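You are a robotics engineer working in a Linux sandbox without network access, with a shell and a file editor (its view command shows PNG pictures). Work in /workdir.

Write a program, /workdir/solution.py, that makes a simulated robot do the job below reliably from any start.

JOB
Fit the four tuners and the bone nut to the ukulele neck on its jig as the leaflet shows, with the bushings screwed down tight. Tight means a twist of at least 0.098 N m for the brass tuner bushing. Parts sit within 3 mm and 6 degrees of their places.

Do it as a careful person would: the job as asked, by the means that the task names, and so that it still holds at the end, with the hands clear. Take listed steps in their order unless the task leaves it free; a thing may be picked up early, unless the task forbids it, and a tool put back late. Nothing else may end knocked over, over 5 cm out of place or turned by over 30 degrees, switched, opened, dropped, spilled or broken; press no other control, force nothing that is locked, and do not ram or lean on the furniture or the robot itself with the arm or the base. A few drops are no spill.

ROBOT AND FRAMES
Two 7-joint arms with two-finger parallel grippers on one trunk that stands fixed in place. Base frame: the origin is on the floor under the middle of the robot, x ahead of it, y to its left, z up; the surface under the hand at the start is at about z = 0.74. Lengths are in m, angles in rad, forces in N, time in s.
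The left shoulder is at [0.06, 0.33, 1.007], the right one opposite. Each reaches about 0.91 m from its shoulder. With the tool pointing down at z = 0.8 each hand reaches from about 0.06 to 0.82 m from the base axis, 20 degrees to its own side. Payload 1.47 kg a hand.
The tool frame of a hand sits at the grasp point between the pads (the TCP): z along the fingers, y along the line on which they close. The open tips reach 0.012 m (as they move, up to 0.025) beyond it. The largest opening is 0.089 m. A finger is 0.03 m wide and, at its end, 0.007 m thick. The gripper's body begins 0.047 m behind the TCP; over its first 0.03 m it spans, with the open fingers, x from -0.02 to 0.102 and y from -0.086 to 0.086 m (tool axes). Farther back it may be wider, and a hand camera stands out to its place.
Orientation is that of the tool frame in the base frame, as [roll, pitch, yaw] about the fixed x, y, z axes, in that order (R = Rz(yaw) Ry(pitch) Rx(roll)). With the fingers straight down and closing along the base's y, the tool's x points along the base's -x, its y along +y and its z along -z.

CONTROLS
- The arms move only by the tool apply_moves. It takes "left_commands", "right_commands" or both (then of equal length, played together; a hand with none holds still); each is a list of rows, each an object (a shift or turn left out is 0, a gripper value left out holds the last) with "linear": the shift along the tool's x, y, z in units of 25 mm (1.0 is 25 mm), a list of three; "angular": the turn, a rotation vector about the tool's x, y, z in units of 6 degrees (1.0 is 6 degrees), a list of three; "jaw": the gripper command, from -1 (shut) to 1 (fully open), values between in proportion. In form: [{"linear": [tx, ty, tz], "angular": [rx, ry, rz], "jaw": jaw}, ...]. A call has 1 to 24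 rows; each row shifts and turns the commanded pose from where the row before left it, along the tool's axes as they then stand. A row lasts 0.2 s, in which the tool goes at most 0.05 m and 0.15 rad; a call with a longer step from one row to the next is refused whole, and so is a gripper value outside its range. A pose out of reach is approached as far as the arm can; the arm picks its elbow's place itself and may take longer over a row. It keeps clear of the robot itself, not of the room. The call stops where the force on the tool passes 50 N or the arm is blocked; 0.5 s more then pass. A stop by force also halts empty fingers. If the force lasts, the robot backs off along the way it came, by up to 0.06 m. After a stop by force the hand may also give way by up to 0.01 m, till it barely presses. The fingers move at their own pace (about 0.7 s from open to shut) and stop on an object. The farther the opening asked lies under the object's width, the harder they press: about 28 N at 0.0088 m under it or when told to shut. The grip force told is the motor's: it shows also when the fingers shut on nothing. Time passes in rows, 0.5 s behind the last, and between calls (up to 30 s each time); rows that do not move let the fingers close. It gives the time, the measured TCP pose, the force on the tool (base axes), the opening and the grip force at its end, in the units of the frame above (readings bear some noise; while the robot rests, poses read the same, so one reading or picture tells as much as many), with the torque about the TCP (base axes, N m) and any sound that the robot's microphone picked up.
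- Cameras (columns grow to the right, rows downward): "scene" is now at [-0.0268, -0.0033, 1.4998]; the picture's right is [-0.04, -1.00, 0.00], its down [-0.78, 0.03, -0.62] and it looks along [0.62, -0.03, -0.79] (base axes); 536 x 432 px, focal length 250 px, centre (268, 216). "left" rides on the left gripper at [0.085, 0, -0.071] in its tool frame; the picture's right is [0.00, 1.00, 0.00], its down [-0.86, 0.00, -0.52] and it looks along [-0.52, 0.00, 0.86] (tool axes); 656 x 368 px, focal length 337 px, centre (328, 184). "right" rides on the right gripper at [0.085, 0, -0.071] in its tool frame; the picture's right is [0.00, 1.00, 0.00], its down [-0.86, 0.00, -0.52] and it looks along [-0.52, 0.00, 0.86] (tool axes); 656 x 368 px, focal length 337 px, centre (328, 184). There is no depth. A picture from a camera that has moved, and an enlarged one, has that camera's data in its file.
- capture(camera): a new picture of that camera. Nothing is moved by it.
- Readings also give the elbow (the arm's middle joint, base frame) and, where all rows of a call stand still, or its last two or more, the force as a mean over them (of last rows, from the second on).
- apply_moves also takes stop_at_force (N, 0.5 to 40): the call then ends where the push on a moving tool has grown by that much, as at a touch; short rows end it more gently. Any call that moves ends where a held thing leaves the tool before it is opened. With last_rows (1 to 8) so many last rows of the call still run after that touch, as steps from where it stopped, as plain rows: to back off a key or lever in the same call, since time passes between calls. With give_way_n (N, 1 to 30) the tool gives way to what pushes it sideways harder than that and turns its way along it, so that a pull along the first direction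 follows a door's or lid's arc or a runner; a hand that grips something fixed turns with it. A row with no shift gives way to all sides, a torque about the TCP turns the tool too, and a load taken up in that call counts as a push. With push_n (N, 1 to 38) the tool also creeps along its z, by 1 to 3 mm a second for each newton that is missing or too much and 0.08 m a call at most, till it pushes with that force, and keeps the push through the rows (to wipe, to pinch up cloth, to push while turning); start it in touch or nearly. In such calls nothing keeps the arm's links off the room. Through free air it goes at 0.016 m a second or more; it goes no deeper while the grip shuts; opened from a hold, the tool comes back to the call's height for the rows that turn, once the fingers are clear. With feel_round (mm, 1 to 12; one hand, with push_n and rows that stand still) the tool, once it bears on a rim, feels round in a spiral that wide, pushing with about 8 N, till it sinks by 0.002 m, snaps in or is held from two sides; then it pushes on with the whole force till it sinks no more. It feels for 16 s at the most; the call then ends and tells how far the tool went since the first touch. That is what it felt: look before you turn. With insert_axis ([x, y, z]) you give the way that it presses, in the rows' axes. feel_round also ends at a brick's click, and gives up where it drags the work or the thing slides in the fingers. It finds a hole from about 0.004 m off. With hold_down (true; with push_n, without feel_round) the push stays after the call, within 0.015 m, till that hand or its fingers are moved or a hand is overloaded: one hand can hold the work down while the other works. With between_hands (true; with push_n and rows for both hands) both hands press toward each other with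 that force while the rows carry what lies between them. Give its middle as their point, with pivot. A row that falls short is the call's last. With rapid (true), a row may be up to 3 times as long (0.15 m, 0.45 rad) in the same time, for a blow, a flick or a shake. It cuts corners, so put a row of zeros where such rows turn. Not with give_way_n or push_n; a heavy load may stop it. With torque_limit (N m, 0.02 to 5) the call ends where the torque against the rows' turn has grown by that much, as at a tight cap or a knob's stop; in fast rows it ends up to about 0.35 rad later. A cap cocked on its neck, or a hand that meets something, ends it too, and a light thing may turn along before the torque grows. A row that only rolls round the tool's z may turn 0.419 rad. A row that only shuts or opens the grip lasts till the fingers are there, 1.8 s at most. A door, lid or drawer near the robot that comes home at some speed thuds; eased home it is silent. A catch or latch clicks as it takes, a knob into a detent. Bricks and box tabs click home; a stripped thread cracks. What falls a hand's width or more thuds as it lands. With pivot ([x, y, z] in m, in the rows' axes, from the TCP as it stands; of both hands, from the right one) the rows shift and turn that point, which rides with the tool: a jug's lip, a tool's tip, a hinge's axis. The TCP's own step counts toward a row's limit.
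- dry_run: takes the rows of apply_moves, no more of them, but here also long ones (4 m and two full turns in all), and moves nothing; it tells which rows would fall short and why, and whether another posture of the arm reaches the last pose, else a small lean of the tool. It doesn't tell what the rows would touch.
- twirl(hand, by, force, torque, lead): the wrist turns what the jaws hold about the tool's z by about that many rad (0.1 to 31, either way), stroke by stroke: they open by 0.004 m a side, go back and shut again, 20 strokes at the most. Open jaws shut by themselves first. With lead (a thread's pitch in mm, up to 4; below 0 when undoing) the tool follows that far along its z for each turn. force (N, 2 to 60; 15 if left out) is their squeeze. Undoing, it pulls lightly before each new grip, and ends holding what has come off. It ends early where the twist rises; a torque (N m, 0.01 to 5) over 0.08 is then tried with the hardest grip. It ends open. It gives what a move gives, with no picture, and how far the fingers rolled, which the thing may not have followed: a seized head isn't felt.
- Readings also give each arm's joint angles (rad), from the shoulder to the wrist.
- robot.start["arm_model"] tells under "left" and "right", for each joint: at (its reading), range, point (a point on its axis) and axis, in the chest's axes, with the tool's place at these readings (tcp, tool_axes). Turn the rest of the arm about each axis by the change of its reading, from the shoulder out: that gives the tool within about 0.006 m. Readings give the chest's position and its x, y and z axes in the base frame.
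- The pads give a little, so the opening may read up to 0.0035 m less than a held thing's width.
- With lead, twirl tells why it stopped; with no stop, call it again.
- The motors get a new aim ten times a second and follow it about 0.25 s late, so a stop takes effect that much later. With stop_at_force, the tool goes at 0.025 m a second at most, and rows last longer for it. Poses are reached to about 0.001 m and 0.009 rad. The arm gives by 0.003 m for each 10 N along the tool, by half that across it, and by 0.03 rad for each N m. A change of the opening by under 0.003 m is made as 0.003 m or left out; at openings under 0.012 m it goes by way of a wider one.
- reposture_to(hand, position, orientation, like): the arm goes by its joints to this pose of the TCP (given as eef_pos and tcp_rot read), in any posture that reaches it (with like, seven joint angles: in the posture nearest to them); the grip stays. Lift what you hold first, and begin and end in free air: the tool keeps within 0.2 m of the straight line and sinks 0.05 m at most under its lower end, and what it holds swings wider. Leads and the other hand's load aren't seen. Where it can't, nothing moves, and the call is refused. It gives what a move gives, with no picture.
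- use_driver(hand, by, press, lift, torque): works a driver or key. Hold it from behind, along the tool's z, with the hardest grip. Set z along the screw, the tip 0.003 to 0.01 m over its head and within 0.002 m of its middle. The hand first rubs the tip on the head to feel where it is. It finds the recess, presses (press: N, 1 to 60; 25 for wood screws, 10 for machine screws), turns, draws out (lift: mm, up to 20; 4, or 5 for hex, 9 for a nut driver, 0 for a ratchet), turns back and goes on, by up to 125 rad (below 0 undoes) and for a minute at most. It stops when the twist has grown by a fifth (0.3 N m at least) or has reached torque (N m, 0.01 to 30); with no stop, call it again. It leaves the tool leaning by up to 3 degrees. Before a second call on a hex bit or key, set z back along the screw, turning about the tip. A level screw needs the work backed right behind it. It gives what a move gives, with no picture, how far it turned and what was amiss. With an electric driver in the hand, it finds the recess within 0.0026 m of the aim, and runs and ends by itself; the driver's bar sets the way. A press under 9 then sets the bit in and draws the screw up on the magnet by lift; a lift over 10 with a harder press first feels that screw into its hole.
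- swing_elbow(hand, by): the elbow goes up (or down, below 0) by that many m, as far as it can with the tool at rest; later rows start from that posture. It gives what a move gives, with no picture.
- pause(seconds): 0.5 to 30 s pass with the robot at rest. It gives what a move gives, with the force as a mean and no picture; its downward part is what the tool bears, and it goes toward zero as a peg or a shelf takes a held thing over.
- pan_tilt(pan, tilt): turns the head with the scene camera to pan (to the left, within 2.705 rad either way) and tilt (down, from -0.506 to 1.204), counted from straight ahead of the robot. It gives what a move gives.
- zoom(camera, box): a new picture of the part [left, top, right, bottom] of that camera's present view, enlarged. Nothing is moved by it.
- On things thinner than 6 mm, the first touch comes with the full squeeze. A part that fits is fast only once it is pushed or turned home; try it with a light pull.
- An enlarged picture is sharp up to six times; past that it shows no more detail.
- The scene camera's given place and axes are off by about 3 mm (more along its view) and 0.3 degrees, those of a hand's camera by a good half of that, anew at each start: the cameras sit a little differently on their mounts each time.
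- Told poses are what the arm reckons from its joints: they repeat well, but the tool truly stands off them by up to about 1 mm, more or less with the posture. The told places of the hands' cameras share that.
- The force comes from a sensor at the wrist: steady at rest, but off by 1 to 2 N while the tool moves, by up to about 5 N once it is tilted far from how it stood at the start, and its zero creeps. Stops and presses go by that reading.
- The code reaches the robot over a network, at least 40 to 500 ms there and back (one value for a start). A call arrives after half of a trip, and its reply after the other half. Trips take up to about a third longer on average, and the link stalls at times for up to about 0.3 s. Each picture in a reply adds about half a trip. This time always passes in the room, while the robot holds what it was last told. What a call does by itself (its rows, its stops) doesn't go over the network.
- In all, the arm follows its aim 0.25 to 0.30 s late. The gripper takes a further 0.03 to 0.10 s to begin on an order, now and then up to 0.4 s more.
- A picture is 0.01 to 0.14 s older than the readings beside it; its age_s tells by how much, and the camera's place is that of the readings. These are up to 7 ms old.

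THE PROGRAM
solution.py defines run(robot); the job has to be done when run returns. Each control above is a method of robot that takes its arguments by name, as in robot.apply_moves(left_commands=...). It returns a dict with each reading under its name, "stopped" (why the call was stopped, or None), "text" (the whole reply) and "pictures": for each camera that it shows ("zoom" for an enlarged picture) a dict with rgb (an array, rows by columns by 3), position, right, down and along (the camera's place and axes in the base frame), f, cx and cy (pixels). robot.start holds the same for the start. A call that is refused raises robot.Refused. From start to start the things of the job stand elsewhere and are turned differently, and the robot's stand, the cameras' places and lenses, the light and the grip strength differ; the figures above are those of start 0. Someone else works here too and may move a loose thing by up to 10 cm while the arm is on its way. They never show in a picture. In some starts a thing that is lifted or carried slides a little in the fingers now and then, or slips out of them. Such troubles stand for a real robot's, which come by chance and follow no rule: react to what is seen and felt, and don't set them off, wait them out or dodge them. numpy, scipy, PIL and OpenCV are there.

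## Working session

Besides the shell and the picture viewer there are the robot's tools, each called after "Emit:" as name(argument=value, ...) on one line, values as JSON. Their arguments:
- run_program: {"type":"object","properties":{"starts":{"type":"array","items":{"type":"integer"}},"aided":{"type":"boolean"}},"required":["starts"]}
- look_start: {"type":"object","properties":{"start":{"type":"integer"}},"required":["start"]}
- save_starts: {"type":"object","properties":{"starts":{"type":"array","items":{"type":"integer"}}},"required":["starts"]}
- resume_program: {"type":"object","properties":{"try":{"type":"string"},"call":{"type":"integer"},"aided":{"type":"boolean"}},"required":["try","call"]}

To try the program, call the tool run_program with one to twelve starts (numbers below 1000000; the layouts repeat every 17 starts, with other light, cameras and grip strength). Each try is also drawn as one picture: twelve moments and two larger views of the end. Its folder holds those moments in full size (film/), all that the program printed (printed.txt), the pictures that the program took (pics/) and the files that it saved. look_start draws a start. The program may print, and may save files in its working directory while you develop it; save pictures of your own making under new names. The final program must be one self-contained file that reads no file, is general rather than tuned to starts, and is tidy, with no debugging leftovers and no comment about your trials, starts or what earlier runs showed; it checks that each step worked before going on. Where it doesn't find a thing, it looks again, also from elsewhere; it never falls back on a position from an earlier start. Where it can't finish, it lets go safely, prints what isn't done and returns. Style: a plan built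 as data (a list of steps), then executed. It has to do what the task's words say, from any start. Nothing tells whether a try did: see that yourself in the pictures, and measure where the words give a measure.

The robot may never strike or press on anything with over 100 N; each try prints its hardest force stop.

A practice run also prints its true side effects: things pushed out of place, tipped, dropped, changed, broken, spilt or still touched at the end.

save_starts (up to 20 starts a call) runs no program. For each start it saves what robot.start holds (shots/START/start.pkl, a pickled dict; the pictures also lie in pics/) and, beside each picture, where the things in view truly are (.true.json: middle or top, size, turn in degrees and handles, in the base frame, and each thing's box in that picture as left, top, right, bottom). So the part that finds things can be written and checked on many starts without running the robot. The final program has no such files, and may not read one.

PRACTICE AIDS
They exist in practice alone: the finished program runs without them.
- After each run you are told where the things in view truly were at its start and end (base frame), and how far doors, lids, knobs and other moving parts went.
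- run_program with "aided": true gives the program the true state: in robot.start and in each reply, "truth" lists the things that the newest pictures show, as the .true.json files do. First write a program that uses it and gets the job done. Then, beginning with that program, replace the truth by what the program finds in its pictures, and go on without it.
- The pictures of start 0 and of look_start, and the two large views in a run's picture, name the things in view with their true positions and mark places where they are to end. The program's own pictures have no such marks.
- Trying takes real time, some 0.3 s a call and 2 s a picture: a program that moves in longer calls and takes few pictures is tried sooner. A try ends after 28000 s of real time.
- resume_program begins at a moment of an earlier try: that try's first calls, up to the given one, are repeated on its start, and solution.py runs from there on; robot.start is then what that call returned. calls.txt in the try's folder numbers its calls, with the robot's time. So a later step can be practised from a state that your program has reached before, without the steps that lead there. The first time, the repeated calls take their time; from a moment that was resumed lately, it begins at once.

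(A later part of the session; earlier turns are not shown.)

```bash
cd /workdir; cat src/h_job.py
```

```text
# ---------------------------------------------------------------- the steps of the job

NECK_SEAT = 12.4
THREAD_START, BUSHING_SEAT = 13.0, HEAD_HEIGHT - 4
LEAD, TWIST = 0.8, 0.2
POST_TOP = Shape(POST, step=0.5, keep=lambda points: points[:, 2] > 26)
NUDGES = [(0, 0), (0.9, 0), (-0.9, 0), (0, 0.8), (0, -0.8)]


def is_at(pose, seat, period=2 * PI):
    """Whether a thing stands well within the allowed 3 mm and 6 degrees of its seat."""
    error = inv(seat) @ pose
    return norm(error[:3, 3]) < 2.2 and max(tilt(error), abs(wrap(heading(error[:3, 0]), period))) < 5 * DEG


class Job(Bench):
    def __init__(self, robot):
        super().__init__(robot)
        self.checked = False

    @property
    def neck(self):
        return self.of_kind(NECK_KIND)[0]

    def tuner_seat(self, hole):
        return self.jig @ upright((*hole, 0), -np.sign(hole[0]) * PI / 2)

    def nut_seats(self):
        return [self.neck.pose @ upright((0, SLOT_Y, HEAD_HEIGHT), half) for half in (0, PI)]

    def tuner_in(self, hole):
        return next((t for t in self.of_kind(TUNER_KIND) if t.fixed and self.over(t, hole)
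                     or is_at(t.pose, self.tuner_seat(hole))), None)

    def bushing_on(self, hole):
        return next((t for t in self.of_kind(BUSHING_KIND) if t.fixed and self.over(t, hole)), None)

    def over(self, thing, hole):
        return norm(moved(inv(self.jig), thing.pose[:3, 3])[:2] - hole) < 8

    def loose(self, kind):
        seated = [self.tuner_in(hole) for hole in HOLES]
        return [thing for thing in self.of_kind(kind) if not thing.fixed and thing not in seated]

    def next_loose(self, kind):
        """The loose thing of a kind that is easiest to take: upright, and near the pocket plate."""
        if not self.loose(kind):
            self.surveyed = False
            raise Trouble(f'no loose {kind.name} was found')
        return min(self.loose(kind), key=lambda t: norm(t.middle - self.jig[:3, 3]) + 1000 * (tilt(t.pose) > 0.1))

    def aim_at(self, arm, goal, hover, point, width):
        """Hold the load over its goal and look at both. Sees that it still sits right in the fingers,
        and gives the picture."""
        thing, held = arm.load[:2]
        self.travel(arm, raised(level_hold(goal, held), hover))
        view = arm.look(point, width)
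        match = fit([(view, thing.body[0])], arm.pose @ held, (2, 1, 0.1), (0.03, 0.03, 0.05), 2, arm.pose[:3, :3])
        slid, swung = apart(match.pose, arm.pose @ held)
        if match.score < 0.7 * thing.kind.least_score or slid > 2.5 or tilt(match.pose) > 2 * DEG + 0.8 / thing.kind.shape.radius:
            raise Trouble(f'the {thing.kind.name} sits askew in the fingers')
        arm.load = arm.load._replace(held=inv(arm.pose) @ match.pose)
        view.covers.append((thing.body[0], match.pose))
        return view

    def lower(self, arm, goal, drop, force):
        """Lower the load from over its goal till it bears; gives how far it stays over the goal."""
        arm.settle(raised(level_hold(goal, arm.load.held), drop))
        arm.shift(-(drop + 3) * Z, 2, stop_at_force=force)
        arm.rest()
        return (arm.pose @ arm.load.held - goal)[2, 3]

    def insert(self, arm, goal, drop, force, slack):
        """Lower the load to its goal; where it lands on a rim, try again a little to the side."""
        for nudge in NUDGES:
            if self.lower(arm, frame(arm.aim[:3, :2] @ nudge) @ goal, drop, force) < slack:
                return
            arm.shift(2 * Z)
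        raise Trouble(f'the {arm.load.thing.kind.name} would not go in')

    def refit_jig(self, view, shape, pose):
        """Correct the jig's place by a picture of a shape that is fixed to it."""
        match = fit([(view, shape)], pose, (2, 2, 0), (0, 0, 0.03), 2.5)
        if match.score < 0.35:
            self.surveyed = False
            raise Trouble('the jig is not where it was')
        self.move_jig(match.pose @ inv(pose) @ self.jig)

    # -- clearing the jig

    def in_the_way(self):
        """Loose parts on or beside the pocket plate, and small ones where the neck will lie."""
        def blocks(thing):
            x, y = moved(inv(self.jig), thing.points)[:, :2].T
            on_bed = (abs(x) < 42) & (y > -335) & (y < 0) & (thing.kind is not TUNER_KIND)
            return (on_bed | (abs(x) < 62) & (abs(y) < 60)).any()

        return [] if self.has_neck() else [thing for kind in PARTS for thing in self.loose(kind) if blocks(thing)]

    def is_clear(self):
        return not self.in_the_way()

    def clear_jig(self):
        for _ in self.in_the_way():
            self.carry_aside(max(self.in_the_way(), key=lambda thing: thing.points[:, 2].max()))

    # -- tuners

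    def fit_tuner(self, hole):
        tuner = self.next_loose(TUNER_KIND)
        arm, goal = self.fetch(tuner, [self.tuner_seat(hole)])
        view = self.aim_at(arm, goal, 14, moved(self.jig, (*hole / 2, 12)), 130)
        view.covers += self.bodies()[1:]
        self.refit_jig(view, PLATE, self.jig)
        self.insert(arm, self.tuner_seat(hole), 7, 3, 2)
        self.release(arm, 4)
        view = self.look(arm, tuner.middle, 80, tuner)
        match = fit_level([view], TUNER, self.tuner_seat(hole), 2)
        tuner.pose = match.pose
        if (match.score < TUNER_KIND.least_score or not self.tuner_in(hole)) and not self.examine(tuner):
            self.lose(tuner, 'did not stay in its pocket')

    # -- neck

    def has_neck(self):
        return any(neck.fixed for neck in self.of_kind(NECK_KIND))

    def lay_neck(self):
        neck, tuners = self.next_loose(NECK_KIND), [self.tuner_in(hole) for hole in HOLES]
        views = self.close_views(moved(self.jig, 15 * Z), 130, *tuners)
        for tuner in tuners:
            match = fit_level(views, TUNER, tuner.pose, 2)
            if match.score < 0.8 * TUNER_KIND.least_score:
                self.lose(tuner, 'is no longer in its pocket')
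        seat = raised(self.jig, NECK_SEAT)
        if not is_at(neck.pose, seat):
            arm, _ = self.fetch(neck, [seat])
            self.aim_at(arm, seat, POST_HEIGHT - NECK_SEAT + 12, moved(seat, (0, -50, 50)), 200)
            self.insert(arm, seat, POST_HEIGHT - NECK_SEAT + 6, 5, 2.5)
            self.release(arm, 5)
        for tuner in tuners:
            tuner.fixed = True
        views = self.close_views(moved(seat, (0, -15, HEAD_HEIGHT)), 140, neck)
        match = fit([(v, NECK) for v in views], seat, (2, 2, 2), (0.03, 0.03, 0.03), 2)
        if match.score < NECK_KIND.least_score or not is_at(match.pose, seat):
            for tuner in tuners:
                tuner.fixed = False
            self.lose(neck, 'does not lie flat over the posts')
        neck.pose, neck.fixed = fit_level(views, NECK, seat, 2).pose, True

    # -- bushings

    def start_bushing(self, hole):
        bushing = self.next_loose(BUSHING_KIND)
        drop = POST_HEIGHT - NECK_SEAT - THREAD_START + 3
        goals = [self.neck.pose @ upright((*hole, THREAD_START), turn) for turn in np.arange(4) * PI / 6]
        arm, goal = self.fetch(bushing, goals)
        view = self.aim_at(arm, goal, drop + 12, goal[:3, 3] + 18 * Z, 70)
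        tuner = self.tuner_in(hole)
        view.covers += self.bodies(tuner)
        post = fit([(view, POST_TOP)], frame((*goal[:2, 3], self.jig[2, 3])), (1.2, 1.2, 0), (0, 0, 0), 2.5)
        if post.score < 0.3:
            self.surveyed = False
            raise Trouble('the post is not where it was')
        goal[:2, 3] = tuner.pose[:2, 3] = post.pose[:2, 3]
        bushing.pose, bushing.fixed = goal, True
        self.insert(arm, goal, drop, 4, 4)
        self.release(arm, 4)

    def is_tight(self, hole):
        return bool(self.bushing_on(hole)) and self.bushing_on(hole).tight

    def gauge(self, bushing, views):
        """Find how a bushing is turned and how high it stands on its post; gives that height over
        the neck's underside."""
        guesses = [upright((*bushing.pose[:2, 3], self.neck.pose[2, 3] + height), yaw * DEG)
                   for height in (BUSHING_SEAT, 10.5, THREAD_START) for yaw in (0, 20, 40)]
        match = max((fit([(v, BUSHING) for v in views], guess, (1, 1, 2), (0, 0, 0.3), 2) for guess in guesses),
                    key=lambda m: m.score)
        if match.score < BUSHING_KIND.least_score:
            self.lose(bushing, 'is not on its post')
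        bushing.pose = match.pose
        return (match.pose - self.neck.pose)[2, 3]

    def tighten(self, hole):
        bushing = self.bushing_on(hole)
        height = self.gauge(bushing, self.close_views(bushing.middle, 50, bushing))
        ground, hand = self.ground(), body_points(20)
        post = np.r_[bushing.pose[:2, 3], self.neck.pose[2, 3] + FLANGE_TOP + 1 + fingertip(12)]
        options = [(abs(angles[6]), arm, yaw) for arm in self.arms
                   for yaw in heading(bushing.pose[:3, 0]) + np.arange(6) * PI / 3
                   if (angles := arm.solve(tool(post + height * Z, yaw))) is not None
                   and all(ground.room(moved(tool(post + 8 * Z, yaw + a), hand), 6) > 2 for a in (-1.6, -0.8, 0, 0.8, 1.6))]
        if not options:
            raise Trouble('no hand can turn the bushing')
        _, arm, yaw = min(options, key=lambda option: option[0] + option[1].parked)
        self.travel(arm, tool(post + 35 * Z, yaw), 20)
        stops = 0
        for _ in range(10):
            arm.settle(tool(post + height * Z, lean_and_yaw(arm.aim)[1]))
            turn = float(np.clip(2 * PI * (height - BUSHING_SEAT) / LEAD, 8, 13))
            lead = LEAD if height > BUSHING_SEAT + 0.5 else 0.1
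            reply = arm.call('twirl', hand=arm.side, by=turn, lead=lead, torque=TWIST)
            arm.aim = arm.pose
            height = max(BUSHING_SEAT, height - lead * turn / (2 * PI))
            stops = stops + 1 if 'torque' in (reply['stopped'] or '') else 0
            if stops == 2:
                break
        arm.shift(40 * Z, 12)
        height = self.gauge(bushing, self.close_views(bushing.middle, 50, bushing))
        bushing.tight = stops == 2 and height < BUSHING_SEAT + 1.5

    # -- nut

    def has_nut(self):
        return any(nut.fixed for nut in self.of_kind(NUT_KIND))

    def fit_nut(self):
        nut = self.next_loose(NUT_KIND)
        arm, goal = self.fetch(nut, [raised(seat, 1.2) for seat in self.nut_seats()])
        view = self.aim_at(arm, goal, 15, goal[:3, 3] + 10 * Z, 90)
        view.covers += self.bodies(self.neck)[1:]
        self.refit_jig(view, NECK, self.neck.pose)
        goal = min(self.nut_seats(), key=lambda seat: apart(seat, goal)[1])
        to_ridge, offset = self.neck.pose[:3, 1], 0.3
        for _ in range(8):
            height = self.lower(arm, frame(offset * to_ridge) @ goal, 9, 4)
            if height < 2.2:
                break
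            offset += 0.6 if height > 5.1 else -0.6
            arm.shift(2 * Z)
        else:
            raise Trouble('the nut would not go in')
        self.release(arm, 4)
        arm.set_opening(0)
        arm.move(tool(moved(goal, (0, 0, NUT_HEIGHT + 4 + fingertip(0))), lean_and_yaw(arm.aim)[1]), 12)
        arm.shift(-9 * Z, 1.5, stop_at_force=10)
        arm.shift(30 * Z, 12)
        nut.fixed = self.sits(nut)
        if not nut.fixed and not self.examine(nut):
            self.lose(nut, 'did not stay in its slot')

    def sits(self, nut):
        """Whether the nut stands in its slot, measured against the neck in the same pictures."""
        views = self.close_views(moved(self.nut_seats()[0], NUT.middle), 80, nut, self.neck)
        self.neck.pose, neck = fit_level(views, NECK, self.neck.pose, 2).pose, self.neck
        for view in views:
            view.covers.append(neck.body)
        seat = self.nut_seats()[0]
        match = fit([(v, NUT) for v in views], seat, (2, 1, 2), (0.1, 0.1, 0.05), 2, seat[:3, :3])
        nut.pose = match.pose
        return match.score > NUT_KIND.least_score and is_at(match.pose, seat)

    # -- the end

    def look_over(self):
        self.checked = True

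    def hands_clear(self):
        for arm in self.arms:
            self.park(arm)


Step = namedtuple('Step', 'name action is_done arguments', defaults=[()])
NUMBERED = list(enumerate(HOLES, 1))
PLAN = [
    Step('set up the hand cameras', Job.set_up, lambda job: job.calibrated),
    Step('find the jig and the parts', Job.survey, lambda job: job.surveyed),
    Step("clear the neck's place on the jig", Job.clear_jig, Job.is_clear),
    *[Step(f'stand tuner {n} in its pocket', Job.fit_tuner, Job.tuner_in, (hole,)) for n, hole in NUMBERED],
    Step('lay the neck over the posts', Job.lay_neck, Job.has_neck),
    *[step for n, hole in NUMBERED for step in (
        Step(f'put bushing {n} on its post', Job.start_bushing, Job.bushing_on, (hole,)),
        Step(f'screw bushing {n} tight', Job.tighten, Job.is_tight, (hole,)))],
    Step('stand the nut in its slot', Job.fit_nut, Job.has_nut),
    Step('look the work over', Job.look_over, lambda job: job.checked),
]
TRIES = 6


def attempt(robot, name, action, *arguments):
    """Run an action; tells whether it went without trouble."""
    try:
        action(*arguments)
        return True
    except (Trouble, robot.Refused) as trouble:
        print(f'{name}: {trouble}')
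        return False


def run(robot):
    job, tries = Job(robot), Counter()

    def open_steps():
        return (step for step in PLAN if job.jig is None and step.arguments or not step.is_done(job, *step.arguments))

    while (step := next(open_steps(), None)) and tries[step.name] < (4 * TRIES if step.action is Job.survey else TRIES):
        tries[step.name] += 1
        if not attempt(robot, step.name, step.action, job, *step.arguments):
            attempt(robot, 'let go', job.recover)
    attempt(robot, 'draw the hands back', job.hands_clear)
    undone = [step.name for step in open_steps()]
    print('Not done: ' + '; '.join(undone) if undone else 'Done: tuners, neck, bushings and nut are fitted.')
```

```bash
cd /workdir; cat src/a_geom.py src/b_shapes.py src/c_vision.py
```

```text
"""Fit four tuners, their bushings and the bone nut to a ukulele neck on its jig.

The hand cameras find each thing by matching a model of its edges to their pictures. The job is a
list of steps (PLAN, at the end); each step has an action and a check, and is tried again from a
fresh look when its check fails. Lengths are in mm, angles in rad, and poses are 4 x 4 matrices in
the base frame unless told otherwise.
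"""
from collections import Counter, namedtuple
from dataclasses import dataclass
from functools import cache, lru_cache
from itertools import product

import cv2
import numpy as np
from numpy.linalg import inv, norm
from numpy.lib.stride_tricks import sliding_window_view
from scipy import ndimage
from scipy.spatial.transform import Rotation


class Trouble(Exception):
    """Something did not go as meant; the step is tried again."""


# ---------------------------------------------------------------- geometry

X, Y, Z = np.eye(3)
PI = np.pi
DEG = PI / 180


def rot(vector):
    return cv2.Rodrigues(np.array(vector, float))[0]


def rotvec(matrix):
    return Rotation.from_matrix(matrix[:3, :3]).as_rotvec()


def frame(place=(0, 0, 0), axes=np.eye(3)):
    pose = np.eye(4)
    pose[:3, :3], pose[:3, 3] = axes, place
    return pose


def upright(place, yaw=0.0):
    return frame(place, rot(yaw * Z))


def raised(pose, height):
    return frame(height * Z) @ pose


def turned(vector, about=(0, 0, 0)):
    """The motion that turns by a rotation vector about a point."""
    axes = rot(vector)
    return frame(about - axes @ about, axes)


def moved(pose, points):
    return np.asarray(points, float) @ pose[:3, :3].T + pose[:3, 3]


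def unit(vectors):
    return np.asarray(vectors, float) / np.maximum(norm(vectors, axis=-1, keepdims=True), 1e-12)


def dot(a, b):
    return (a * b).sum(-1)


def wrap(angle, period=2 * PI):
    return (angle + period / 2) % period - period / 2


def heading(vector):
    return np.arctan2(vector[1], vector[0])


def swing(a, b):
    """The shortest rotation vector that takes direction a to direction b."""
    axis = np.cross(a, b)
    return unit(axis) * np.arctan2(norm(axis), a @ b)


def tilt(pose):
    return np.arccos(np.clip(pose[2, 2], -1, 1))


def apart(a, b):
    """Distance and angle between two poses."""
    return norm(a[:3, 3] - b[:3, 3]), norm(rotvec(inv(a) @ b))


def grid(*ranges):
    return np.stack(np.meshgrid(*ranges, indexing='ij'), -1).reshape(-1, len(ranges)).astype(float)


# ---------------------------------------------------------------- models of the things

def oblong(width, length, radius=0.0, at=(0, 0)):
    """Corners of a rounded rectangle, anticlockwise."""
    arc = np.linspace(0, PI / 2, 4) if radius else np.zeros(1)
    corners = []
    for quarter, signs in enumerate([(1, 1), (-1, 1), (-1, -1), (1, -1)]):
        angles = arc + quarter * PI / 2
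        middle = np.multiply(signs, (width / 2 - radius, length / 2 - radius)) + at
        corners.append(middle + radius * np.c_[np.cos(angles), np.sin(angles)])
    return np.vstack(corners)


def disc(radius, at=(0, 0), sides=18):
    angles = np.arange(sides) * 2 * PI / sides
    return at + radius * np.c_[np.cos(angles), np.sin(angles)]


def hexagon(flats):
    """A hexagon with two flats square to y."""
    return disc(flats / np.sqrt(3), sides=6)


def ring(outline, height):
    return np.c_[outline, np.full(len(outline), float(height))]


# Edges are rows of (start, end, normal of one face, normal of the other); planes bound a convex body.
# A smooth piece shows only its outline.
Piece = namedtuple('Piece', 'edges planes smooth', defaults=(None, False))


def solid(*stages, pose=np.eye(4), smooth=False):
    """A convex body that runs through stages of (outline, height), from below."""
    rings = [moved(pose, ring(*stage)) for stage in stages]
    nexts = [np.roll(r, -1, 0) for r in rings]
    up = np.tile(pose[:3, 2], (len(rings[0]), 1))
    sides = [unit(np.cross(b - a, c - a)) for a, b, c in zip(rings, nexts, rings[1:])]
    faces = [-up, *sides, up]
    edges = [np.stack(row, 1) for row in zip(rings, nexts, faces, faces[1:])]
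    edges += [np.stack([a, b, s, np.roll(s, 1, 0)], 1) for a, b, s in zip(rings, rings[1:], sides)]
    planes = np.vstack([np.c_[n, -dot(n, r)] for n, r in zip(faces, [rings[0], *rings])])
    return Piece(np.vstack(edges), np.unique(planes.round(6), axis=0), smooth)


def prism(outline, low, high, **options):
    return solid((outline, low), (outline, high), **options)


def mouth(outline, height, facing=1):
    """The rim of a hole in a face that looks up (or down)."""
    start = ring(outline, height)
    up = np.tile(facing * Z, (len(start), 1))
    return Piece(np.stack([start, np.roll(start, -1, 0), up, up * 0], 1))


def border(outline, low, high):
    """Where a slab's colour ends: the foot of a wall that shows, the top of one that does not."""
    top, foot = ring(outline, high), ring(outline, low)
    out = unit(np.cross(np.roll(top, -1, 0) - top, Z))
    up = np.tile(Z, (len(top), 1))
    rows = [(top, np.roll(top, -1, 0), -out, out * 0), (foot, np.roll(foot, -1, 0), out, up * 0)]
    return Piece(np.vstack([np.stack(row, 1) for row in rows]))


class Shape:
    """A rigid thing: points on its edges to match in pictures, and the bodies that hide them."""

    def __init__(self, *pieces, step=1.0, keep=lambda points: True):
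        self.bodies = [p.planes for p in pieces if p.planes is not None]
        start, end, one, other = np.vstack([p.edges for p in pieces]).transpose(1, 0, 2)
        counts = np.maximum(1, np.round(norm(end - start, axis=1) / step)).astype(int)
        index = np.repeat(np.arange(len(start)), counts)
        share = np.concatenate([(np.arange(n) + 0.5) / n for n in counts])[:, None]
        points = start[index] + (end - start)[index] * share
        kept = np.ones(len(points), bool) & keep(points)
        self.points, index = points[kept], index[kept]
        smooth = np.concatenate([[p.smooth] * len(p.edges) for p in pieces])[index]
        self.along = unit(end - start)[index]
        self.one, self.other = one[index], other[index]
        self.sharp = (dot(self.one, self.other) < np.cos(40 * DEG)) & ~smooth
        self.middle = (self.points.min(0) + self.points.max(0)) / 2
        self.radius = norm(self.points - self.middle, axis=1).max()
        self._sketches = {}

    def facing(self, eye):
        """Which edge points lie on an outline or a crease that is turned to the eye."""
        rays = eye[..., None, :] - self.points
        one, other = dot(rays, self.one) > 0, dot(rays, self.other) > 0
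        return (one != other) | (one & self.sharp)

    def hides(self, points, eye, behind=False):
        """Which points the shape hides from the eye (with behind: also those it backs)."""
        hidden = np.zeros(len(points), bool)
        for planes in self.bodies:
            outside = points @ planes[:, :3].T + planes[:, 3] + 0.08
            rate = (eye - points) @ planes[:, :3].T + 1e-9
            enter = np.where(rate < 0, -outside / rate, -1 if behind else 0).max(1)
            leave = np.where(rate > 0, -outside / rate, 1).min(1)
            hidden |= np.maximum(enter, -1 if behind else 0) < leave
        return hidden

    def sketch(self, direction, count=24):
        """Indices of a few edge points that show from about that direction: one row along the
        main run of the edges, one across it."""
        key = tuple(np.round(direction * 5).astype(int))
        if key not in self._sketches:
            eye = self.middle + 300 * unit(key)
            index = np.flatnonzero(self.facing(eye))
            index = index[~self.hides(self.points[index], eye)]
            across = np.cross(self.along[index], unit(key))
            shares = (across @ np.linalg.svd(across, full_matrices=False)[2][:2].T) ** 4
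            self._sketches[key] = index[[np.searchsorted(s, (np.arange(count) + 0.5) / count * s[-1])
                                         for s in shares.cumsum(0).T]]
        return self._sketches[key]

    def distance(self, points):
        """About how far points are from the shape (below 0 inside)."""
        return np.min([np.full(len(points), np.inf)]
                      + [(points @ p[:, :3].T + p[:, 3]).max(1) for p in self.bodies], axis=0)


ALONG_Y = turned(-PI / 2 * X)

# Tuner: the origin is under the middle of its gear case, z runs up the post, y to the button.
CASE_HEIGHT, POST_HEIGHT = 12.7, 40.0
POST = solid((disc(2.9), 19.6), (disc(2.9), 38.6), (disc(1.85), POST_HEIGHT))
TUNER = Shape(
    prism(oblong(19.4, 17.4, 1.2), 0.3, CASE_HEIGHT),
    solid((disc(4.45), CASE_HEIGHT), (disc(4.45), 18), (disc(2.9), 19.6)), POST,
    prism(disc(2.6, (0, -7.8), 12), 9, 22, pose=ALONG_Y, smooth=True),
    solid(*[(oblong(18.5 - 2 * cut, 14 - 2 * cut, 6 - cut, (0, 29)), height)
            for cut, height in [(1.2, 4.6), (0, 6.2), (0, 9.4), (1.2, 11)]], smooth=True))

# Bushing: the origin is under the middle of its shank.
FLANGE_TOP, BUSHING_HEIGHT = 5.2, 11.4
BUSHING = Shape(
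    prism(disc(4.3), 0.1, 4), prism(disc(7.45, sides=24), 4.1, FLANGE_TOP - 0.1),
    prism(hexagon(11.5), FLANGE_TOP, BUSHING_HEIGHT),
    mouth(hexagon(5.7), BUSHING_HEIGHT), mouth(hexagon(5.7), 0, -1), step=0.6)

# Nut: the origin is under its middle, x runs along it.
NUT_HEIGHT = 10.8
NUT = Shape(prism(oblong(36, 6), 0, NUT_HEIGHT), step=0.8)

# Neck: the origin is under the headstock between the four holes, y runs to its tip.
HEAD_HEIGHT, SLOT_Y = 12.2, -65.3
HOLES = [np.array(p) for p in product((17.5, -17.5), (-23.0, 23.0))]
NECK_PIECES = [
    prism(np.array([(0, 50.5), (-29, 43.4), (-29, -40.7), (-18.2, -59.5),
                    (18.2, -59.5), (29, -40.7), (29, 43.4)]), 0, HEAD_HEIGHT),
    prism(oblong(35.4, 4.9, at=(0, -59.4)), HEAD_HEIGHT, 16),
    prism(np.array([(18, -68.7), (-18, -68.7), (-23, -321.5), (23, -321.5)]), HEAD_HEIGHT, 18.6),
    *[mouth(disc(5, hole), HEAD_HEIGHT) for hole in HOLES]]
NECK = Shape(*NECK_PIECES, step=1.5)
HEADSTOCK = Shape(*NECK_PIECES, step=1.5, keep=lambda points: points[:, 1] > -75)

# Jig: the origin is on the board under the middle of the pocket plate, with the neck's axes.
BOARD_HEIGHT, PLATE_HEIGHT = 18.0, 4.0
PLATE_PIECES = [border(oblong(67.8, 91.6, 3), 0, PLATE_HEIGHT),
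                *[border(oblong(19.2, 21.2, at=hole)[::-1], 0, PLATE_HEIGHT) for hole in HOLES]]
JIG_PIECES = [prism(oblong(225, 420, at=(-39.9, -135.1)), -BOARD_HEIGHT, 0),
              prism(oblong(68, 34.8, at=(0, -292.9)), 0, 13),
              *[prism(disc(2.5, (54.4, -90 - 42.1 * i), 10), 0, 6.6) for i in range(4)]]
PLATE = Shape(*PLATE_PIECES, step=1.2)
JIG = Shape(*PLATE_PIECES, *JIG_PIECES, step=2.5)
JIG_BULK = Shape(*JIG_PIECES,
                 *[prism(oblong(w, 92, at=(x, 0)), 0, PLATE_HEIGHT) for x, w in [(-30.5, 7), (0, 16), (30.5, 7)]],
                 *[prism(oblong(68, w, at=(0, y)), 0, PLATE_HEIGHT) for y, w in [(-40, 12), (0, 25), (40, 12)]],
                 *[prism(oblong(58, 16, at=(-120.5, y)), 0, 10) for y in (0, -293)], step=10)


def fingertip(opening):
    """How far the tips reach beyond the TCP: the fingers swing on links."""
    return np.sqrt(55 ** 2 - (opening / 2 - 9) ** 2) - 29.93


def fingers(opening):
    """Both fingers in the tool frame; each is a pad, a plate and a rib."""
    layers = [(29.5, 3.3, 1.1, 0, 2), (31.4, 3.7, 0, 2, 6.85), (19, 6.8, 8, 6.85, 12.3)]
    tip = fingertip(opening)
    return Shape(*[
        prism(oblong(width, 38, radius, (0, 19 + back - tip)), opening / 2 + inner, opening / 2 + outer,
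              pose=turned(half * Z) @ ALONG_Y, smooth=True)
        for half in (0, PI) for width, radius, back, inner, outer in layers],
        keep=lambda points: points[:, 2] > tip - 27)


# ---------------------------------------------------------------- matching models to pictures

class View:
    """A picture, its camera's pose, and the (shape, pose) pairs that may be in the way."""

    def __init__(self, camera, picture, pose, covers=()):
        self.camera, self.rgb = camera, np.asarray(picture['rgb'])
        self.pose, self.covers = pose, list(covers)
        self.focal = picture['f']
        self.centre = np.array([picture['cx'], picture['cy']]) - 0.5
        self._tones = {}

    @property
    def eye(self):
        return self.pose[:3, 3]

    def depth(self, points):
        return (points - self.eye) @ self.pose[:3, 2]

    def pixels(self, points):
        local = (points - self.eye) @ self.pose[:3, :3]
        return local[..., :2] / np.maximum(local[..., 2:], 1) * self.focal + self.centre

    def spots(self, pixels, level):
        """Where the rays through pixels meet a level."""
        rays = np.c_[(pixels - self.centre) / self.focal, np.ones(len(pixels))] @ self.pose[:3, :3].T
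        return self.eye + rays * (level - self.eye[2]) / np.minimum(rays[:, 2:], -0.3)

    def shows(self, points, margin=3):
        pixels = self.pixels(points)
        return ((pixels > margin) & (pixels < np.array(self.rgb.shape[1::-1]) - 1 - margin)).all(-1)

    def covered(self, points):
        hidden = np.zeros(len(points), bool)
        for shape, pose in self.covers:
            back = inv(pose)
            hidden |= shape.hides(moved(back, points), moved(back, self.eye))
        return hidden

    def tones(self, blur):
        """Brightness, yellowness and redness on a log scale, where shade changes only the first."""
        if blur not in self._tones:
            smooth = cv2.GaussianBlur(self.rgb.astype(np.float32), (0, 0), blur)
            r, g, b = cv2.split(np.log(smooth + 20))
            self._tones[blur] = cv2.merge([(r + g + b) / 3, 2 * (g - b), 2 * (r - g)])
        return self._tones[blur]

    def sample(self, pixels, blur=0.8):
        return cv2.remap(self.tones(blur), pixels.astype(np.float32), None, cv2.INTER_LINEAR,
                         borderMode=cv2.BORDER_REPLICATE)

    def edges(self, pixels, normals, reach):
        """For each pixel, the offset of the likeliest edge along its normal, and that edge's worth."""
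        blur = max(0.8, round(reach / 2.5) / 2)
        count = int(reach / blur / 0.7) + 2
        steps = np.arange(-count, count + 1) * blur * 0.7
        line = pixels[:, None] + normals[:, None] * steps[:, None]
        aside = (normals[:, ::-1] * (1, -1))[:, None] * blur * 1.4
        before, on, after = (self.sample(line + k * aside, blur) for k in (-1, 0, 1))
        profile = (before + on + after) / 3
        across = norm(profile[:, 2:] - profile[:, :-2], axis=2)
        lengthwise = norm(after - before, axis=2)[:, 2:-2] / 2
        left, peak, right = across[:, :-2], across[:, 1:-1], across[:, 2:]
        worth = ((peak >= left) & (peak > right)) * peak ** 2 / (peak ** 2 + 4 * lengthwise ** 2 + 0.06 ** 2)
        near = np.exp(-0.5 * (steps[2:-2] / (0.6 * reach)) ** 2)
        best = np.arange(len(pixels)), (worth * near * peak / (peak + 0.15)).argmax(1)
        shift = (left[best] - right[best]) / np.minimum(left[best] - 2 * peak[best] + right[best], -1e-6)
        return steps[2:-2][best[1]] + 0.35 * blur * shift.clip(-1, 1), worth[best]


def visible(view, shape, pose, outline_only=False):
    """Indices of the edge points of a shape that a picture should show."""
    eye = moved(inv(pose), view.eye)
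    index = np.flatnonzero(shape.facing(eye))
    index = index[view.shows(moved(pose, shape.points[index]))]
    index = index[~shape.hides(shape.points[index], eye, outline_only)]
    return index[~view.covered(moved(pose, shape.points[index]))]


def edge_gaps(view, shape, pose, index, reach):
    """Edge points of a shape, the directions in which a picture tells their place,
    how far the picture's edges are off them, and what these edges are worth."""
    points = moved(pose, shape.points[index])
    if len(index) < 5:
        return points[:0], points[:0], np.zeros(0), np.zeros(0)
    sideways = unit(np.cross(points - view.eye, shape.along[index] @ pose[:3, :3].T))
    pixels = view.pixels(points)
    normals = unit(sideways @ view.pose[:3, :2])
    scale = dot(view.pixels(points + 0.1 * sideways) - pixels, normals) / 0.1
    offsets, worth = view.edges(pixels, normals, max(1.6, reach * np.median(scale)))
    return points, sideways, offsets / scale, worth


Match = namedtuple('Match', 'pose score worst count')
DIRECTIONS = np.arange(8) * PI / 8


def fit(sights, guess, shifts, turns, reach=3.0, axes=np.eye(3), pivot=(0, 0, 0), outline_only=False):
    """Move a pose till the edges of (view, shape) pairs lie on those of the pictures. Shifts and
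    turns tell how unsure the guess is along and about the axes, at a pivot in the shape. The score is
    the share of the visible edges that the pictures bear out; worst is that share on the worst side."""
    basis = np.kron(np.eye(2), axes)
    prior = basis @ np.diag(1 / np.r_[shifts, turns].clip(1e-5) ** 2) @ basis.T
    pose = guess
    for turn, span in enumerate(np.r_[reach, np.geomspace(reach, 0.5, 3 + int(2 * np.log2(max(reach, 1)))), 0.5]):
        if turn % 2 == 0:
            indices = [visible(view, shape, pose, outline_only) for view, shape in sights]
        found = [edge_gaps(view, shape, pose, index, span) for (view, shape), index in zip(sights, indices)]
        points, sideways, gaps, worth = (np.concatenate(column) for column in zip(*found))
        if len(points) < 12:
            return Match(pose, 0.0, 0.0, 0)
        weights = worth / (1 + (gaps / (0.4 * span)) ** 2) / 0.5 ** 2 * min(1, 300 / len(points))
        rows = np.c_[sideways, np.cross(points - moved(pose, pivot), sideways)]
        so_far = np.r_[moved(pose, pivot) - moved(guess, pivot), rotvec(pose @ inv(guess))]
        step = np.linalg.solve(rows.T @ (rows * weights[:, None]) + prior,
                               rows.T @ (weights * gaps) - prior @ so_far)
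        pose = frame(step[:3]) @ turned(step[3:], moved(pose, pivot)) @ pose
    slack = max(0.45, *(1.4 * view.depth(pose[:3, 3]) / view.focal for view, _ in sights))
    borne = worth * np.exp(-0.5 * ((gaps - rows @ step) / slack) ** 2)
    outward = sideways * np.sign(dot(sideways, points - moved(pose, sights[0][1].middle)))[:, None]
    shares = (outward @ ring(disc(1, sides=16), 0).T).clip(0) ** 4
    worst = ((borne @ shares + 2 * borne.mean()) / (shares.sum(0) + 2)).min()
    return Match(pose, float(borne.mean()), float(worst), len(points))


def fit_level(views, shape, guess, reach=3.0):
    """Fit a thing whose height and tilt are known."""
    return fit([(v, shape) for v in views], guess, (5, 5, 0), (0, 0, 0.3), reach)


def edge_map(view, corner, size, level, grain):
    """For each direction and each spot of a level, how much of such an edge the picture shows there."""
    spots = ring(corner + (grid(*map(np.arange, 2 * size)) - 0.5) * grain / 2, level)
    blur = max(0.8, round(0.7 * grain * view.focal / view.depth(spots.mean(0))) / 2)
    tones = view.sample(view.pixels(spots).reshape(*2 * size, 2), blur)
    inside = view.shows(spots).reshape(2 * size)
    dx, dy = np.gradient(tones, axis=(0, 1))
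    xx, xy, yy = dot(dx, dx), dot(dx, dy), dot(dy, dy)
    layers = []
    for angle in DIRECTIONS:
        c, s = np.float32([np.cos(angle), np.sin(angle)])
        across = c * c * xx + 2 * c * s * xy + s * s * yy
        worth = inside * across / (across + 8 * (xx + yy - across) + 0.045 ** 2)
        layers.append(cv2.dilate(worth, np.ones((4, 4)))[1::2, 1::2])
    layers = np.array(layers)
    return (100 + 150 * (layers - 0.5 * layers.mean(0))).astype(np.uint8)


def search(view, shape, groups, level, middle, span, count, likely):
    """Slide sketches of a shape over a picture, within a span round a middle. Gives the best few
    (score, attitude, spot) of each group of attitudes; the spot is where the shape's middle
    appears at that level. likely(spots, tones) weighs the scores."""
    corners = view.spots(grid((0, 1), (0, 1)) * view.rgb.shape[1::-1], level)[:, :2]
    low, high = np.maximum(corners.min(0), middle[:2] - span), np.minimum(corners.max(0), middle[:2] + span)
    if (high - low).min() < 10:
        return []
    grain = min(1.3, shape.radius / 12)
    cells = np.ceil((high - low) / 90).astype(int)
    side = np.ceil((high - low) / grain / cells).astype(int)
    margin = int(1.8 * shape.radius / grain)
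    layers = edge_map(view, low - margin * grain, cells * side + 2 * margin, level, grain)
    windows = sliding_window_view(layers, side, axis=(1, 2))
    spots = ring(low + grid(*map(np.arange, cells * side)) * grain, level).reshape(*cells * side, 3)
    weights = cv2.blur(likely(spots, view.sample(view.pixels(spots))), (5, 5))
    hits = []
    for attitudes in groups:
        scores, which = np.zeros(cells * side), np.zeros(cells * side, int)
        onward = attitudes.transpose(0, 2, 1)[:, None]
        for first in grid(*map(np.arange, cells)).astype(int) * side:
            centre = spots[tuple(first + side // 2)]
            index = np.array([shape.sketch(d) for d in unit(view.eye - centre) @ attitudes])
            rays = centre - view.eye + (shape.points[index] - shape.middle) @ onward
            normals = np.cross(rays, shape.along[index] @ onward)
            sectors = np.round(np.arctan2(normals[..., 1], normals[..., 0]) / DIRECTIONS[1]).astype(int) % 8
            offsets = (view.eye + rays * (level - view.eye[2]) / rays[..., 2:] - centre)[..., :2] / grain
            places = np.round(offsets).clip(-margin, margin).astype(int) + margin + first
            halves = np.array([windows[s, p[..., 0], p[..., 1]].sum(1, np.uint16) for s, p in zip(sectors, places)])
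            sums = halves[:, 0] + halves[:, 1] + 2 * halves.min(1)
            cell = tuple(map(slice, first, first + side))
            scores[cell], which[cell] = sums.max(0) / (4 * index.shape[2]) - 100, sums.argmax(0)
        scores *= weights
        peaks = np.argwhere(scores == ndimage.maximum_filter(scores, 5))
        best = sorted(map(tuple, peaks), key=lambda peak: -scores[peak])[:count]
        hits += [(scores[peak], attitudes[which[peak]], spots[peak]) for peak in best]
    return hits
```

```bash
cd /workdir; cat src/d_arm.py src/f_grasp.py
```

```text
# ---------------------------------------------------------------- an arm with its hand and camera

DOWN = np.diag([-1.0, 1.0, -1.0])
CAMERA_LEAN = 0.5435
CAMERA = frame((85, 0, -71), rot(-CAMERA_LEAN * Y) @ rot(PI / 2 * Z))
PICTURE, FOCAL = np.array([656, 368]), 337
WIDE_OPEN = 89.0
TABLE = 740.0


def tool(place, yaw=0.0, pitch=0.0):
    """A pose with the fingers down; at yaw 0 the camera is on the robot's side of them, and
    a pitch above 0 raises it."""
    return frame(place, rot(yaw * Z) @ rot(pitch * Y) @ DOWN)


def lookout(target, distance, bearing, lean, aside=0.0):
    """The tool's pose from which its camera looks along a bearing at a target, leaning from straight down."""
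    pose = tool((0, 0, 0), bearing, CAMERA_LEAN - lean)
    return frame(target - moved(pose @ CAMERA, (-aside, 0, distance))) @ pose


def lean_and_yaw(pose):
    lean = swing(-Z, pose[:3, 2])
    return lean, heading((rot(-lean) @ pose[:3, :3] @ DOWN)[:, 0])


def line(start, goal, step=40.0, turn=None):
    """Poses on the straight way between two poses; turn is the change of yaw, if not the shortest."""
    (lean0, yaw0), (lean1, yaw1) = lean_and_yaw(start), lean_and_yaw(goal)
    turn, way = wrap(yaw1 - yaw0) if turn is None else turn, (goal - start)[:3, 3]
    count = int(max(norm(way) / step, (abs(turn) + norm(lean1 - lean0)) / 0.13)) + 1
    return [frame(start[:3, 3] + way * u, rot(lean0 + (lean1 - lean0) * u) @ rot((yaw0 + turn * u) * Z) @ DOWN)
            for u in np.arange(1, count + 1) / count]


class Arm:
    def __init__(self, robot, side, readings):
        self.robot, self.side, self.readings = robot, side, readings
        self.sign = 1 if side == 'left' else -1
        model = robot.start['arm_model'][side]
        chest = frame(np.multiply(readings['chest position'], 1000), np.array(readings['chest axes']).T)
        self.rest_angles, self.limits = np.array(model['at']), np.array(model['range'])
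        self.rest_points = moved(chest, np.multiply(model['point'], 1000))
        self.rest_axes = unit(np.array(model['axis']) @ chest[:3, :3].T)
        self.rest_pose = chest @ frame(np.multiply(model['tcp'], 1000), rot(rotvec(np.array(model['tool_axes']).T)))
        self.shoulder = self.rest_points[0]
        self.mount = CAMERA
        self.aim = self.pose
        self.load = None
        self.parked = self.still = False

    def read(self, name):
        return np.array(self.readings[f'{self.side}_{name}'], float)

    @property
    def pose(self):
        return frame(self.read('eef_pos') * 1000, Rotation.from_euler('xyz', self.read('tcp_rot')).as_matrix())

    @property
    def angles(self):
        return self.read('joint angles')

    @property
    def opening(self):
        return float(self.read('grip_width')) * 1000

    def forward(self, angles):
        """The tool's pose, and a point and the axis of each joint."""
        chain, points, axes = np.eye(4), [], []
        for change, point, axis in zip(angles - self.rest_angles, self.rest_points, self.rest_axes):
            points.append(moved(chain, point))
            axes.append(chain[:3, :3] @ axis)
            chain = chain @ turned(change * axis, point)
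        return chain @ self.rest_pose, np.array(points), np.array(axes)

    def solve(self, goal):
        """Joint angles for a pose with the elbow straight up, or None if it is out of easy reach."""
        if norm(goal[:3, 3] - 250 * goal[:3, 2] - self.shoulder) > 800:
            return None
        bearing = heading(goal[:3, 3] - 250 * goal[:3, 2] - self.shoulder)
        roll = wrap(self.sign * (lean_and_yaw(goal)[1] - bearing) - PI)
        angles, free = np.array([-self.sign * bearing, 0.1, 0, 1.6, 0, 1.0, roll]), [0, 1, 3, 4, 5, 6]
        for _ in range(25):
            pose, points, axes = self.forward(angles)
            error = np.r_[(goal[:3, 3] - pose[:3, 3]) / 300, rotvec(goal @ inv(pose))]
            if abs(error).max() < 1e-3:
                angles[6] = wrap(angles[6])
                inside = (angles > self.limits[:, 0] + 0.08) & (angles < self.limits[:, 1] - 0.08)
                easy = angles[3] < 2.8 and angles[5] > 0.25 and points[:6, 2].min() > TABLE + 85
                return angles if inside.all() and easy else None
            rates = np.c_[np.cross(axes, pose[:3, 3] - points) / 300, axes][free]
            step = np.linalg.solve(rates @ rates.T + 1e-3 * np.eye(6), rates @ error)
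            angles[free] += step / max(1, abs(step).max() / 0.4)
        return None

    def reaches(self, *poses):
        return all(self.solve(pose) is not None for pose in poses)

    def call(self, name, **arguments):
        reply = getattr(self.robot, name)(**arguments)
        self.readings.update(reply)
        self.parked, self.still = False, name == 'pause'
        return reply

    def rest(self):
        if not self.still:
            self.call('pause', seconds=0.5)

    def play(self, poses, opening=None, **options):
        """Send the tool through poses; tells whether a touch stopped it."""
        for first in range(0, len(poses), 24):
            rows, start = [], self.aim[:3, 3]
            for pose in poses[first:first + 24]:
                step, self.aim = inv(self.aim) @ pose, pose
                rows.append({'linear': (step[:3, 3] / 25).tolist(), 'angular': (rotvec(step) / (6 * DEG)).tolist()})
                if opening is not None:
                    rows[-1]['jaw'] = float(np.clip(2 * opening / WIDE_OPEN - 1, -1, 1))
            stopped = self.call('apply_moves', **{self.side + '_commands': rows}, **options)['stopped'] or ''
            if "row's line" in stopped:
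                way = unit(self.aim[:3, 3] - start)
                self.aim = frame(way * (way @ (self.pose - self.aim)[:3, 3])) @ self.aim
            elif stopped or 'push_n' in options:
                self.aim = self.pose
            if self.load and opening is None and self.opening < self.load.grip.width - 4:
                name, self.load = self.load.thing.kind.name, None
                raise Trouble(f'the {name} slipped out of the fingers')
            if stopped and not options:
                raise Trouble(f'the {self.side} arm was stopped: {stopped}')
            if stopped:
                return True
        return False

    def wrist_turn(self, goal):
        """The change of yaw to a goal, the way round that the wrist allows."""
        turn, angles = wrap(lean_and_yaw(goal)[1] - lean_and_yaw(self.aim)[1]), self.solve(goal)
        if angles is None:
            return turn
        return turn + 2 * PI * round((self.sign * (angles[6] - self.angles[6]) - turn) / (2 * PI))

    def move(self, goal, step=40.0, **options):
        return self.play(line(self.aim, goal, step), **options)

    def shift(self, way, step=40.0, **options):
        return self.move(frame(way) @ self.aim, step, **options)

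    def settle(self, goal):
        """Move to a goal nearby and take out what the arm falls short by."""
        self.move(goal, 10)
        for _ in range(2):
            self.rest()
            error = (goal - self.pose)[:3, 3]
            if norm(error) > 0.5:
                self.shift(error)

    def set_opening(self, opening):
        if abs(opening - self.opening) > 1.5:
            self.play([self.aim], opening)

    def straighten(self, goal):
        """Go to a pose in free air by the joints, so that the elbow ends straight up."""
        self.call('reposture_to', hand=self.side, position=(goal[:3, 3] / 1000).tolist(),
                  orientation=Rotation.from_matrix(goal[:3, :3]).as_euler('xyz').tolist(),
                  like=self.solve(goal).tolist())
        self.aim = goal

    def look(self, point, width):
        """An enlarged picture round a point, about that wide there."""
        self.rest()
        camera = self.pose @ self.mount
        local = moved(inv(camera), point)
        half = PICTURE / 2 * np.clip(width * FOCAL / local[2] / PICTURE[1], 1 / 6, 1)
        middle = np.clip(PICTURE / 2 + FOCAL * local[:2] / local[2], half, PICTURE - half)
        reply = self.robot.zoom(camera=self.side, box=np.r_[middle - half, middle + half].tolist())
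        return View(self.side, reply['pictures']['zoom'], camera, [(fingers(self.opening), self.pose)])

    def calibrate(self):
        """Find how the camera sits on the hand from the outlines of the fingers."""
        sights = []
        for opening, places in [(WIDE_OPEN, [(0, -48, 0), (0, 48, 0)]), (20, [(0, 0, 12)])]:
            self.set_opening(opening)
            for place in places:
                view = self.look(moved(self.pose, place), 48)
                view.covers = []
                sights.append((view, fingers(self.opening + (0.3 if opening < WIDE_OPEN else 0))))
        match = fit(sights, self.pose, (3, 3, 3), (0.004,) * 3, reach=5, outline_only=True)
        if match.score > 0.55:
            self.mount = inv(match.pose) @ self.pose @ self.mount
        return match.score > 0.55


# ---------------------------------------------------------------- choosing a grasp

def rim(width, length, radius):
    """Points (x, 0, z) round the edge of a finger's plate whose tip is at z = 0."""
    corners = oblong(width, 2 * length, radius, (0, -length))
    points = np.vstack([np.linspace(a, b, int(norm(b - a) / 3) + 1, endpoint=False)
                        for a, b in zip(corners, np.roll(corners, -1, 0))])
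    return np.insert(points[points[:, 1] > -length], 1, 0, axis=1)


@cache
def finger_points(width, opening):
    """Points on the space that the fingers take from an opening to a width, in the tool frame."""
    tip, plate = max(fingertip(width), fingertip(opening)), opening / 2 + 6.9
    layers = [rim(31.4, 36, 3.7) + (0, y, tip) for y in np.linspace(width / 2, plate, int((plate - width / 2) / 4) + 2)]
    finger = np.vstack([*layers, rim(19, 28, 6.8) + (0, opening / 2 + 12.3, tip - 8)])
    return np.vstack([finger, finger * (1, -1, 1)])


@cache
def body_points(opening):
    """Points on the rest of the hand: the fingers' roots, their links, the camera and the wrist."""
    tip, half, points = fingertip(opening), opening / 2, []
    for low, high in [((-16, -half - 26, tip - 52), (16, half + 26, tip - 36)),
                      ((-20, -half - 42, -100), (20, half + 42, tip - 50)),
                      ((0, -45, -100), (102, 45, -47)), ((-50, -50, -250), (50, 50, -95))]:
        box = grid(*[np.linspace(a, b, int((b - a) / 12) + 2) for a, b in zip(low, high)])
        points.append(box[((box == low) | (box == high)).any(1)])
    return np.vstack(points)


def hand_points(opening):
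    opening = round(opening)
    return np.vstack([finger_points(opening, opening), body_points(opening)])


def off_pad(points):
    """How far points are outside the outline of a pad whose finger's tip is at z = 0."""
    beyond = np.stack([abs(points[..., 0]) - 11.45, points[..., 2] + 4.4], -1)
    return norm(beyond.clip(0), axis=-1) + beyond.max(-1).clip(None, 0) - 3.3


def crowding(ground, points):
    """A cost for how near sets of finger points come to the ground; endless where they would touch."""
    room = ground.room(points, 1)
    cost = (2.5 - room).clip(0) + 3 * (ground.room(points, 3) < 0) + (ground.room(points, 5) < 0)
    return np.where(room < 0.9, np.inf, cost)


def rough_grips(thing):
    """Grips across a thing wherever its two outermost spots lie opposite each other."""
    grips, points = [], thing.kind.shape.points
    for bearing in range(0, 180, 10):
        axis = polar(90, bearing) @ thing.pose[:3, :3]
        along = points @ axis
        ends = [points[along > along.max() - 1], points[along < along.min() + 1]]
        if unit(ends[0].mean(0) - ends[1].mean(0)) @ axis > np.cos(25 * DEG):
            spots = np.vstack([end[np.linspace(0, len(end) - 1, 8).astype(int)] for end in ends])
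            spots += np.outer((along.max() + along.min()) / 2 - spots @ axis, axis)
            grips.append(Grip(axis, round(np.ptp(along)), spots, 0.7, 12))
    return grips


# Where the middle of the fingertips may lie from the middle of a grip, in the tool's axes.
TIP_PLACES = grid(np.arange(-14, 15, 2), [0], np.arange(-2, 13, 0.75))

# The pose is the tool's; sequel is what was chosen for afterwards.
Grasp = namedtuple('Grasp', 'cost pose grip opening sequel')


def grasps(thing, ground, grips, pitches, afterwards):
    """Ways to take a thing, the best first. afterwards(axes, places, fingers) gives a further cost and
    a sequel for the tool at each of the places."""
    found = []
    for grip, sign in product(grips, (1, -1)):
        across = sign * thing.pose[:3, :3] @ grip.axis
        down, spots = unit(across[2] * across - Z), moved(thing.pose, grip.patch)
        centre = spots.mean(0)
        for pitch in pitches if abs(across[2]) < 0.6 else ():
            axes = rot(pitch * DEG * across) @ np.c_[np.cross(across, down), across, down]
            cover = (-off_pad((spots - centre) @ axes - TIP_PLACES[:, None]) / 1.5).clip(0, 1).mean(1)
            tips, cover = TIP_PLACES[cover >= grip.share], cover[cover >= grip.share]
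            local = (thing.points[::3] - centre) @ axes
            proud = local[abs(local[:, 1]) > grip.width / 2 + 0.6]
            free = off_pad(proud - tips[:, None]).min(1, initial=9) > 1.8
            places = centre + (tips - fingertip(grip.width) * Z) @ axes.T
            base = grip.cost + 6 * (1 - cover) + abs(tips[:, 0]) / 6 + abs(pitch) / 20 + 10 * abs(across[2])
            for gap, penalty in ((4, 0), (2.5, 4)):
                opening = max(round(grip.width + 2 * gap), 12)
                hand = finger_points(grip.width, opening)
                free_here = np.flatnonzero(free)
                free_here = free_here[ground.room(places[free_here, None] + hand[::7] @ axes.T, 1) > 0.9]
                if len(free_here):
                    extra, sequels = afterwards(axes, places[free_here], hand)
                    costs = (base[free_here] + penalty + extra
                             + crowding(ground, places[free_here, None] + hand @ axes.T))
                    best = costs.argmin()
                    pose = frame(places[free_here[best]], axes)
                    way_in = np.vstack([hand[::3] - back * Z for back in (6, 12, 20)])
                    if (costs[best] < np.inf and ground.room(moved(pose, body_points(opening)), 6) > 4
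                            and ground.room(moved(pose, way_in), 1) > 0.9):
                        found.append(Grasp(costs[best], pose, grip, opening, sequels[best]))
    return sorted(found, key=lambda grasp: grasp.cost)


def fitting_grasps(thing, ground, goal):
    """Upright grasps with which a thing can be brought to its place: near the middle of the pads,
    or for the neck with the camera over the headstock."""
    carry = goal @ inv(thing.pose)

    def fits_there(axes, places, hand):
        costs = crowding(ground, moved(carry, places[:, None] + hand @ axes.T))
        to_origin = (thing.pose[:3, 3] - places) @ axes[:, 0]
        suits = to_origin > 0 if thing.kind is NECK_KIND else abs(to_origin) < 8.5
        return np.where(suits, costs, np.inf), [None] * len(places)

    return grasps(thing, ground, thing.kind.fitting_grips, [0], fits_there)


def turning_grasps(thing, ground):
    """Grasps from which a thing can be set down on bare table, as near upright as may be.
    The sequel is the tool's pitch and its height over the table there."""
    pitches = np.arange(-20, 71, 5) * DEG
    ups = np.array([tool((0, 0, 0), 0, pitch)[2, :3] for pitch in pitches])
    stance_ups, ranks, basins = map(np.array, zip(*thing.kind.stances))

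    def set_down(axes, places, hand):
        up = ups @ axes.T
        off = np.arccos((up @ thing.pose[:3, :3] @ stance_ups.T).clip(-1, 1)) / basins
        costs = np.where(off < 1, 30 * ranks + 5 * off ** 2, 120 + 5 * off[:, :1]).min(1) + abs(pitches) / (25 * DEG)
        standing = places @ up.T - (thing.points @ up.T).min(0)
        least = np.maximum(1.2 - (hand @ ups.T).min(0), 6 - (body_points(20) @ ups.T).min(0))
        drops = (least - standing).clip(0)
        costs = np.where(drops < 4, costs + 2.5 * drops, np.inf)
        best = np.arange(len(places)), costs.argmin(1)
        return costs[best], np.c_[pitches[best[1]], (standing + drops)[best]]

    grips = [*thing.kind.fitting_grips, *thing.kind.other_grips, *rough_grips(thing)]
    return grasps(thing, ground, grips, (-20, -10, -5, 0, 5, 10, 20, 35, 50), set_down)
```

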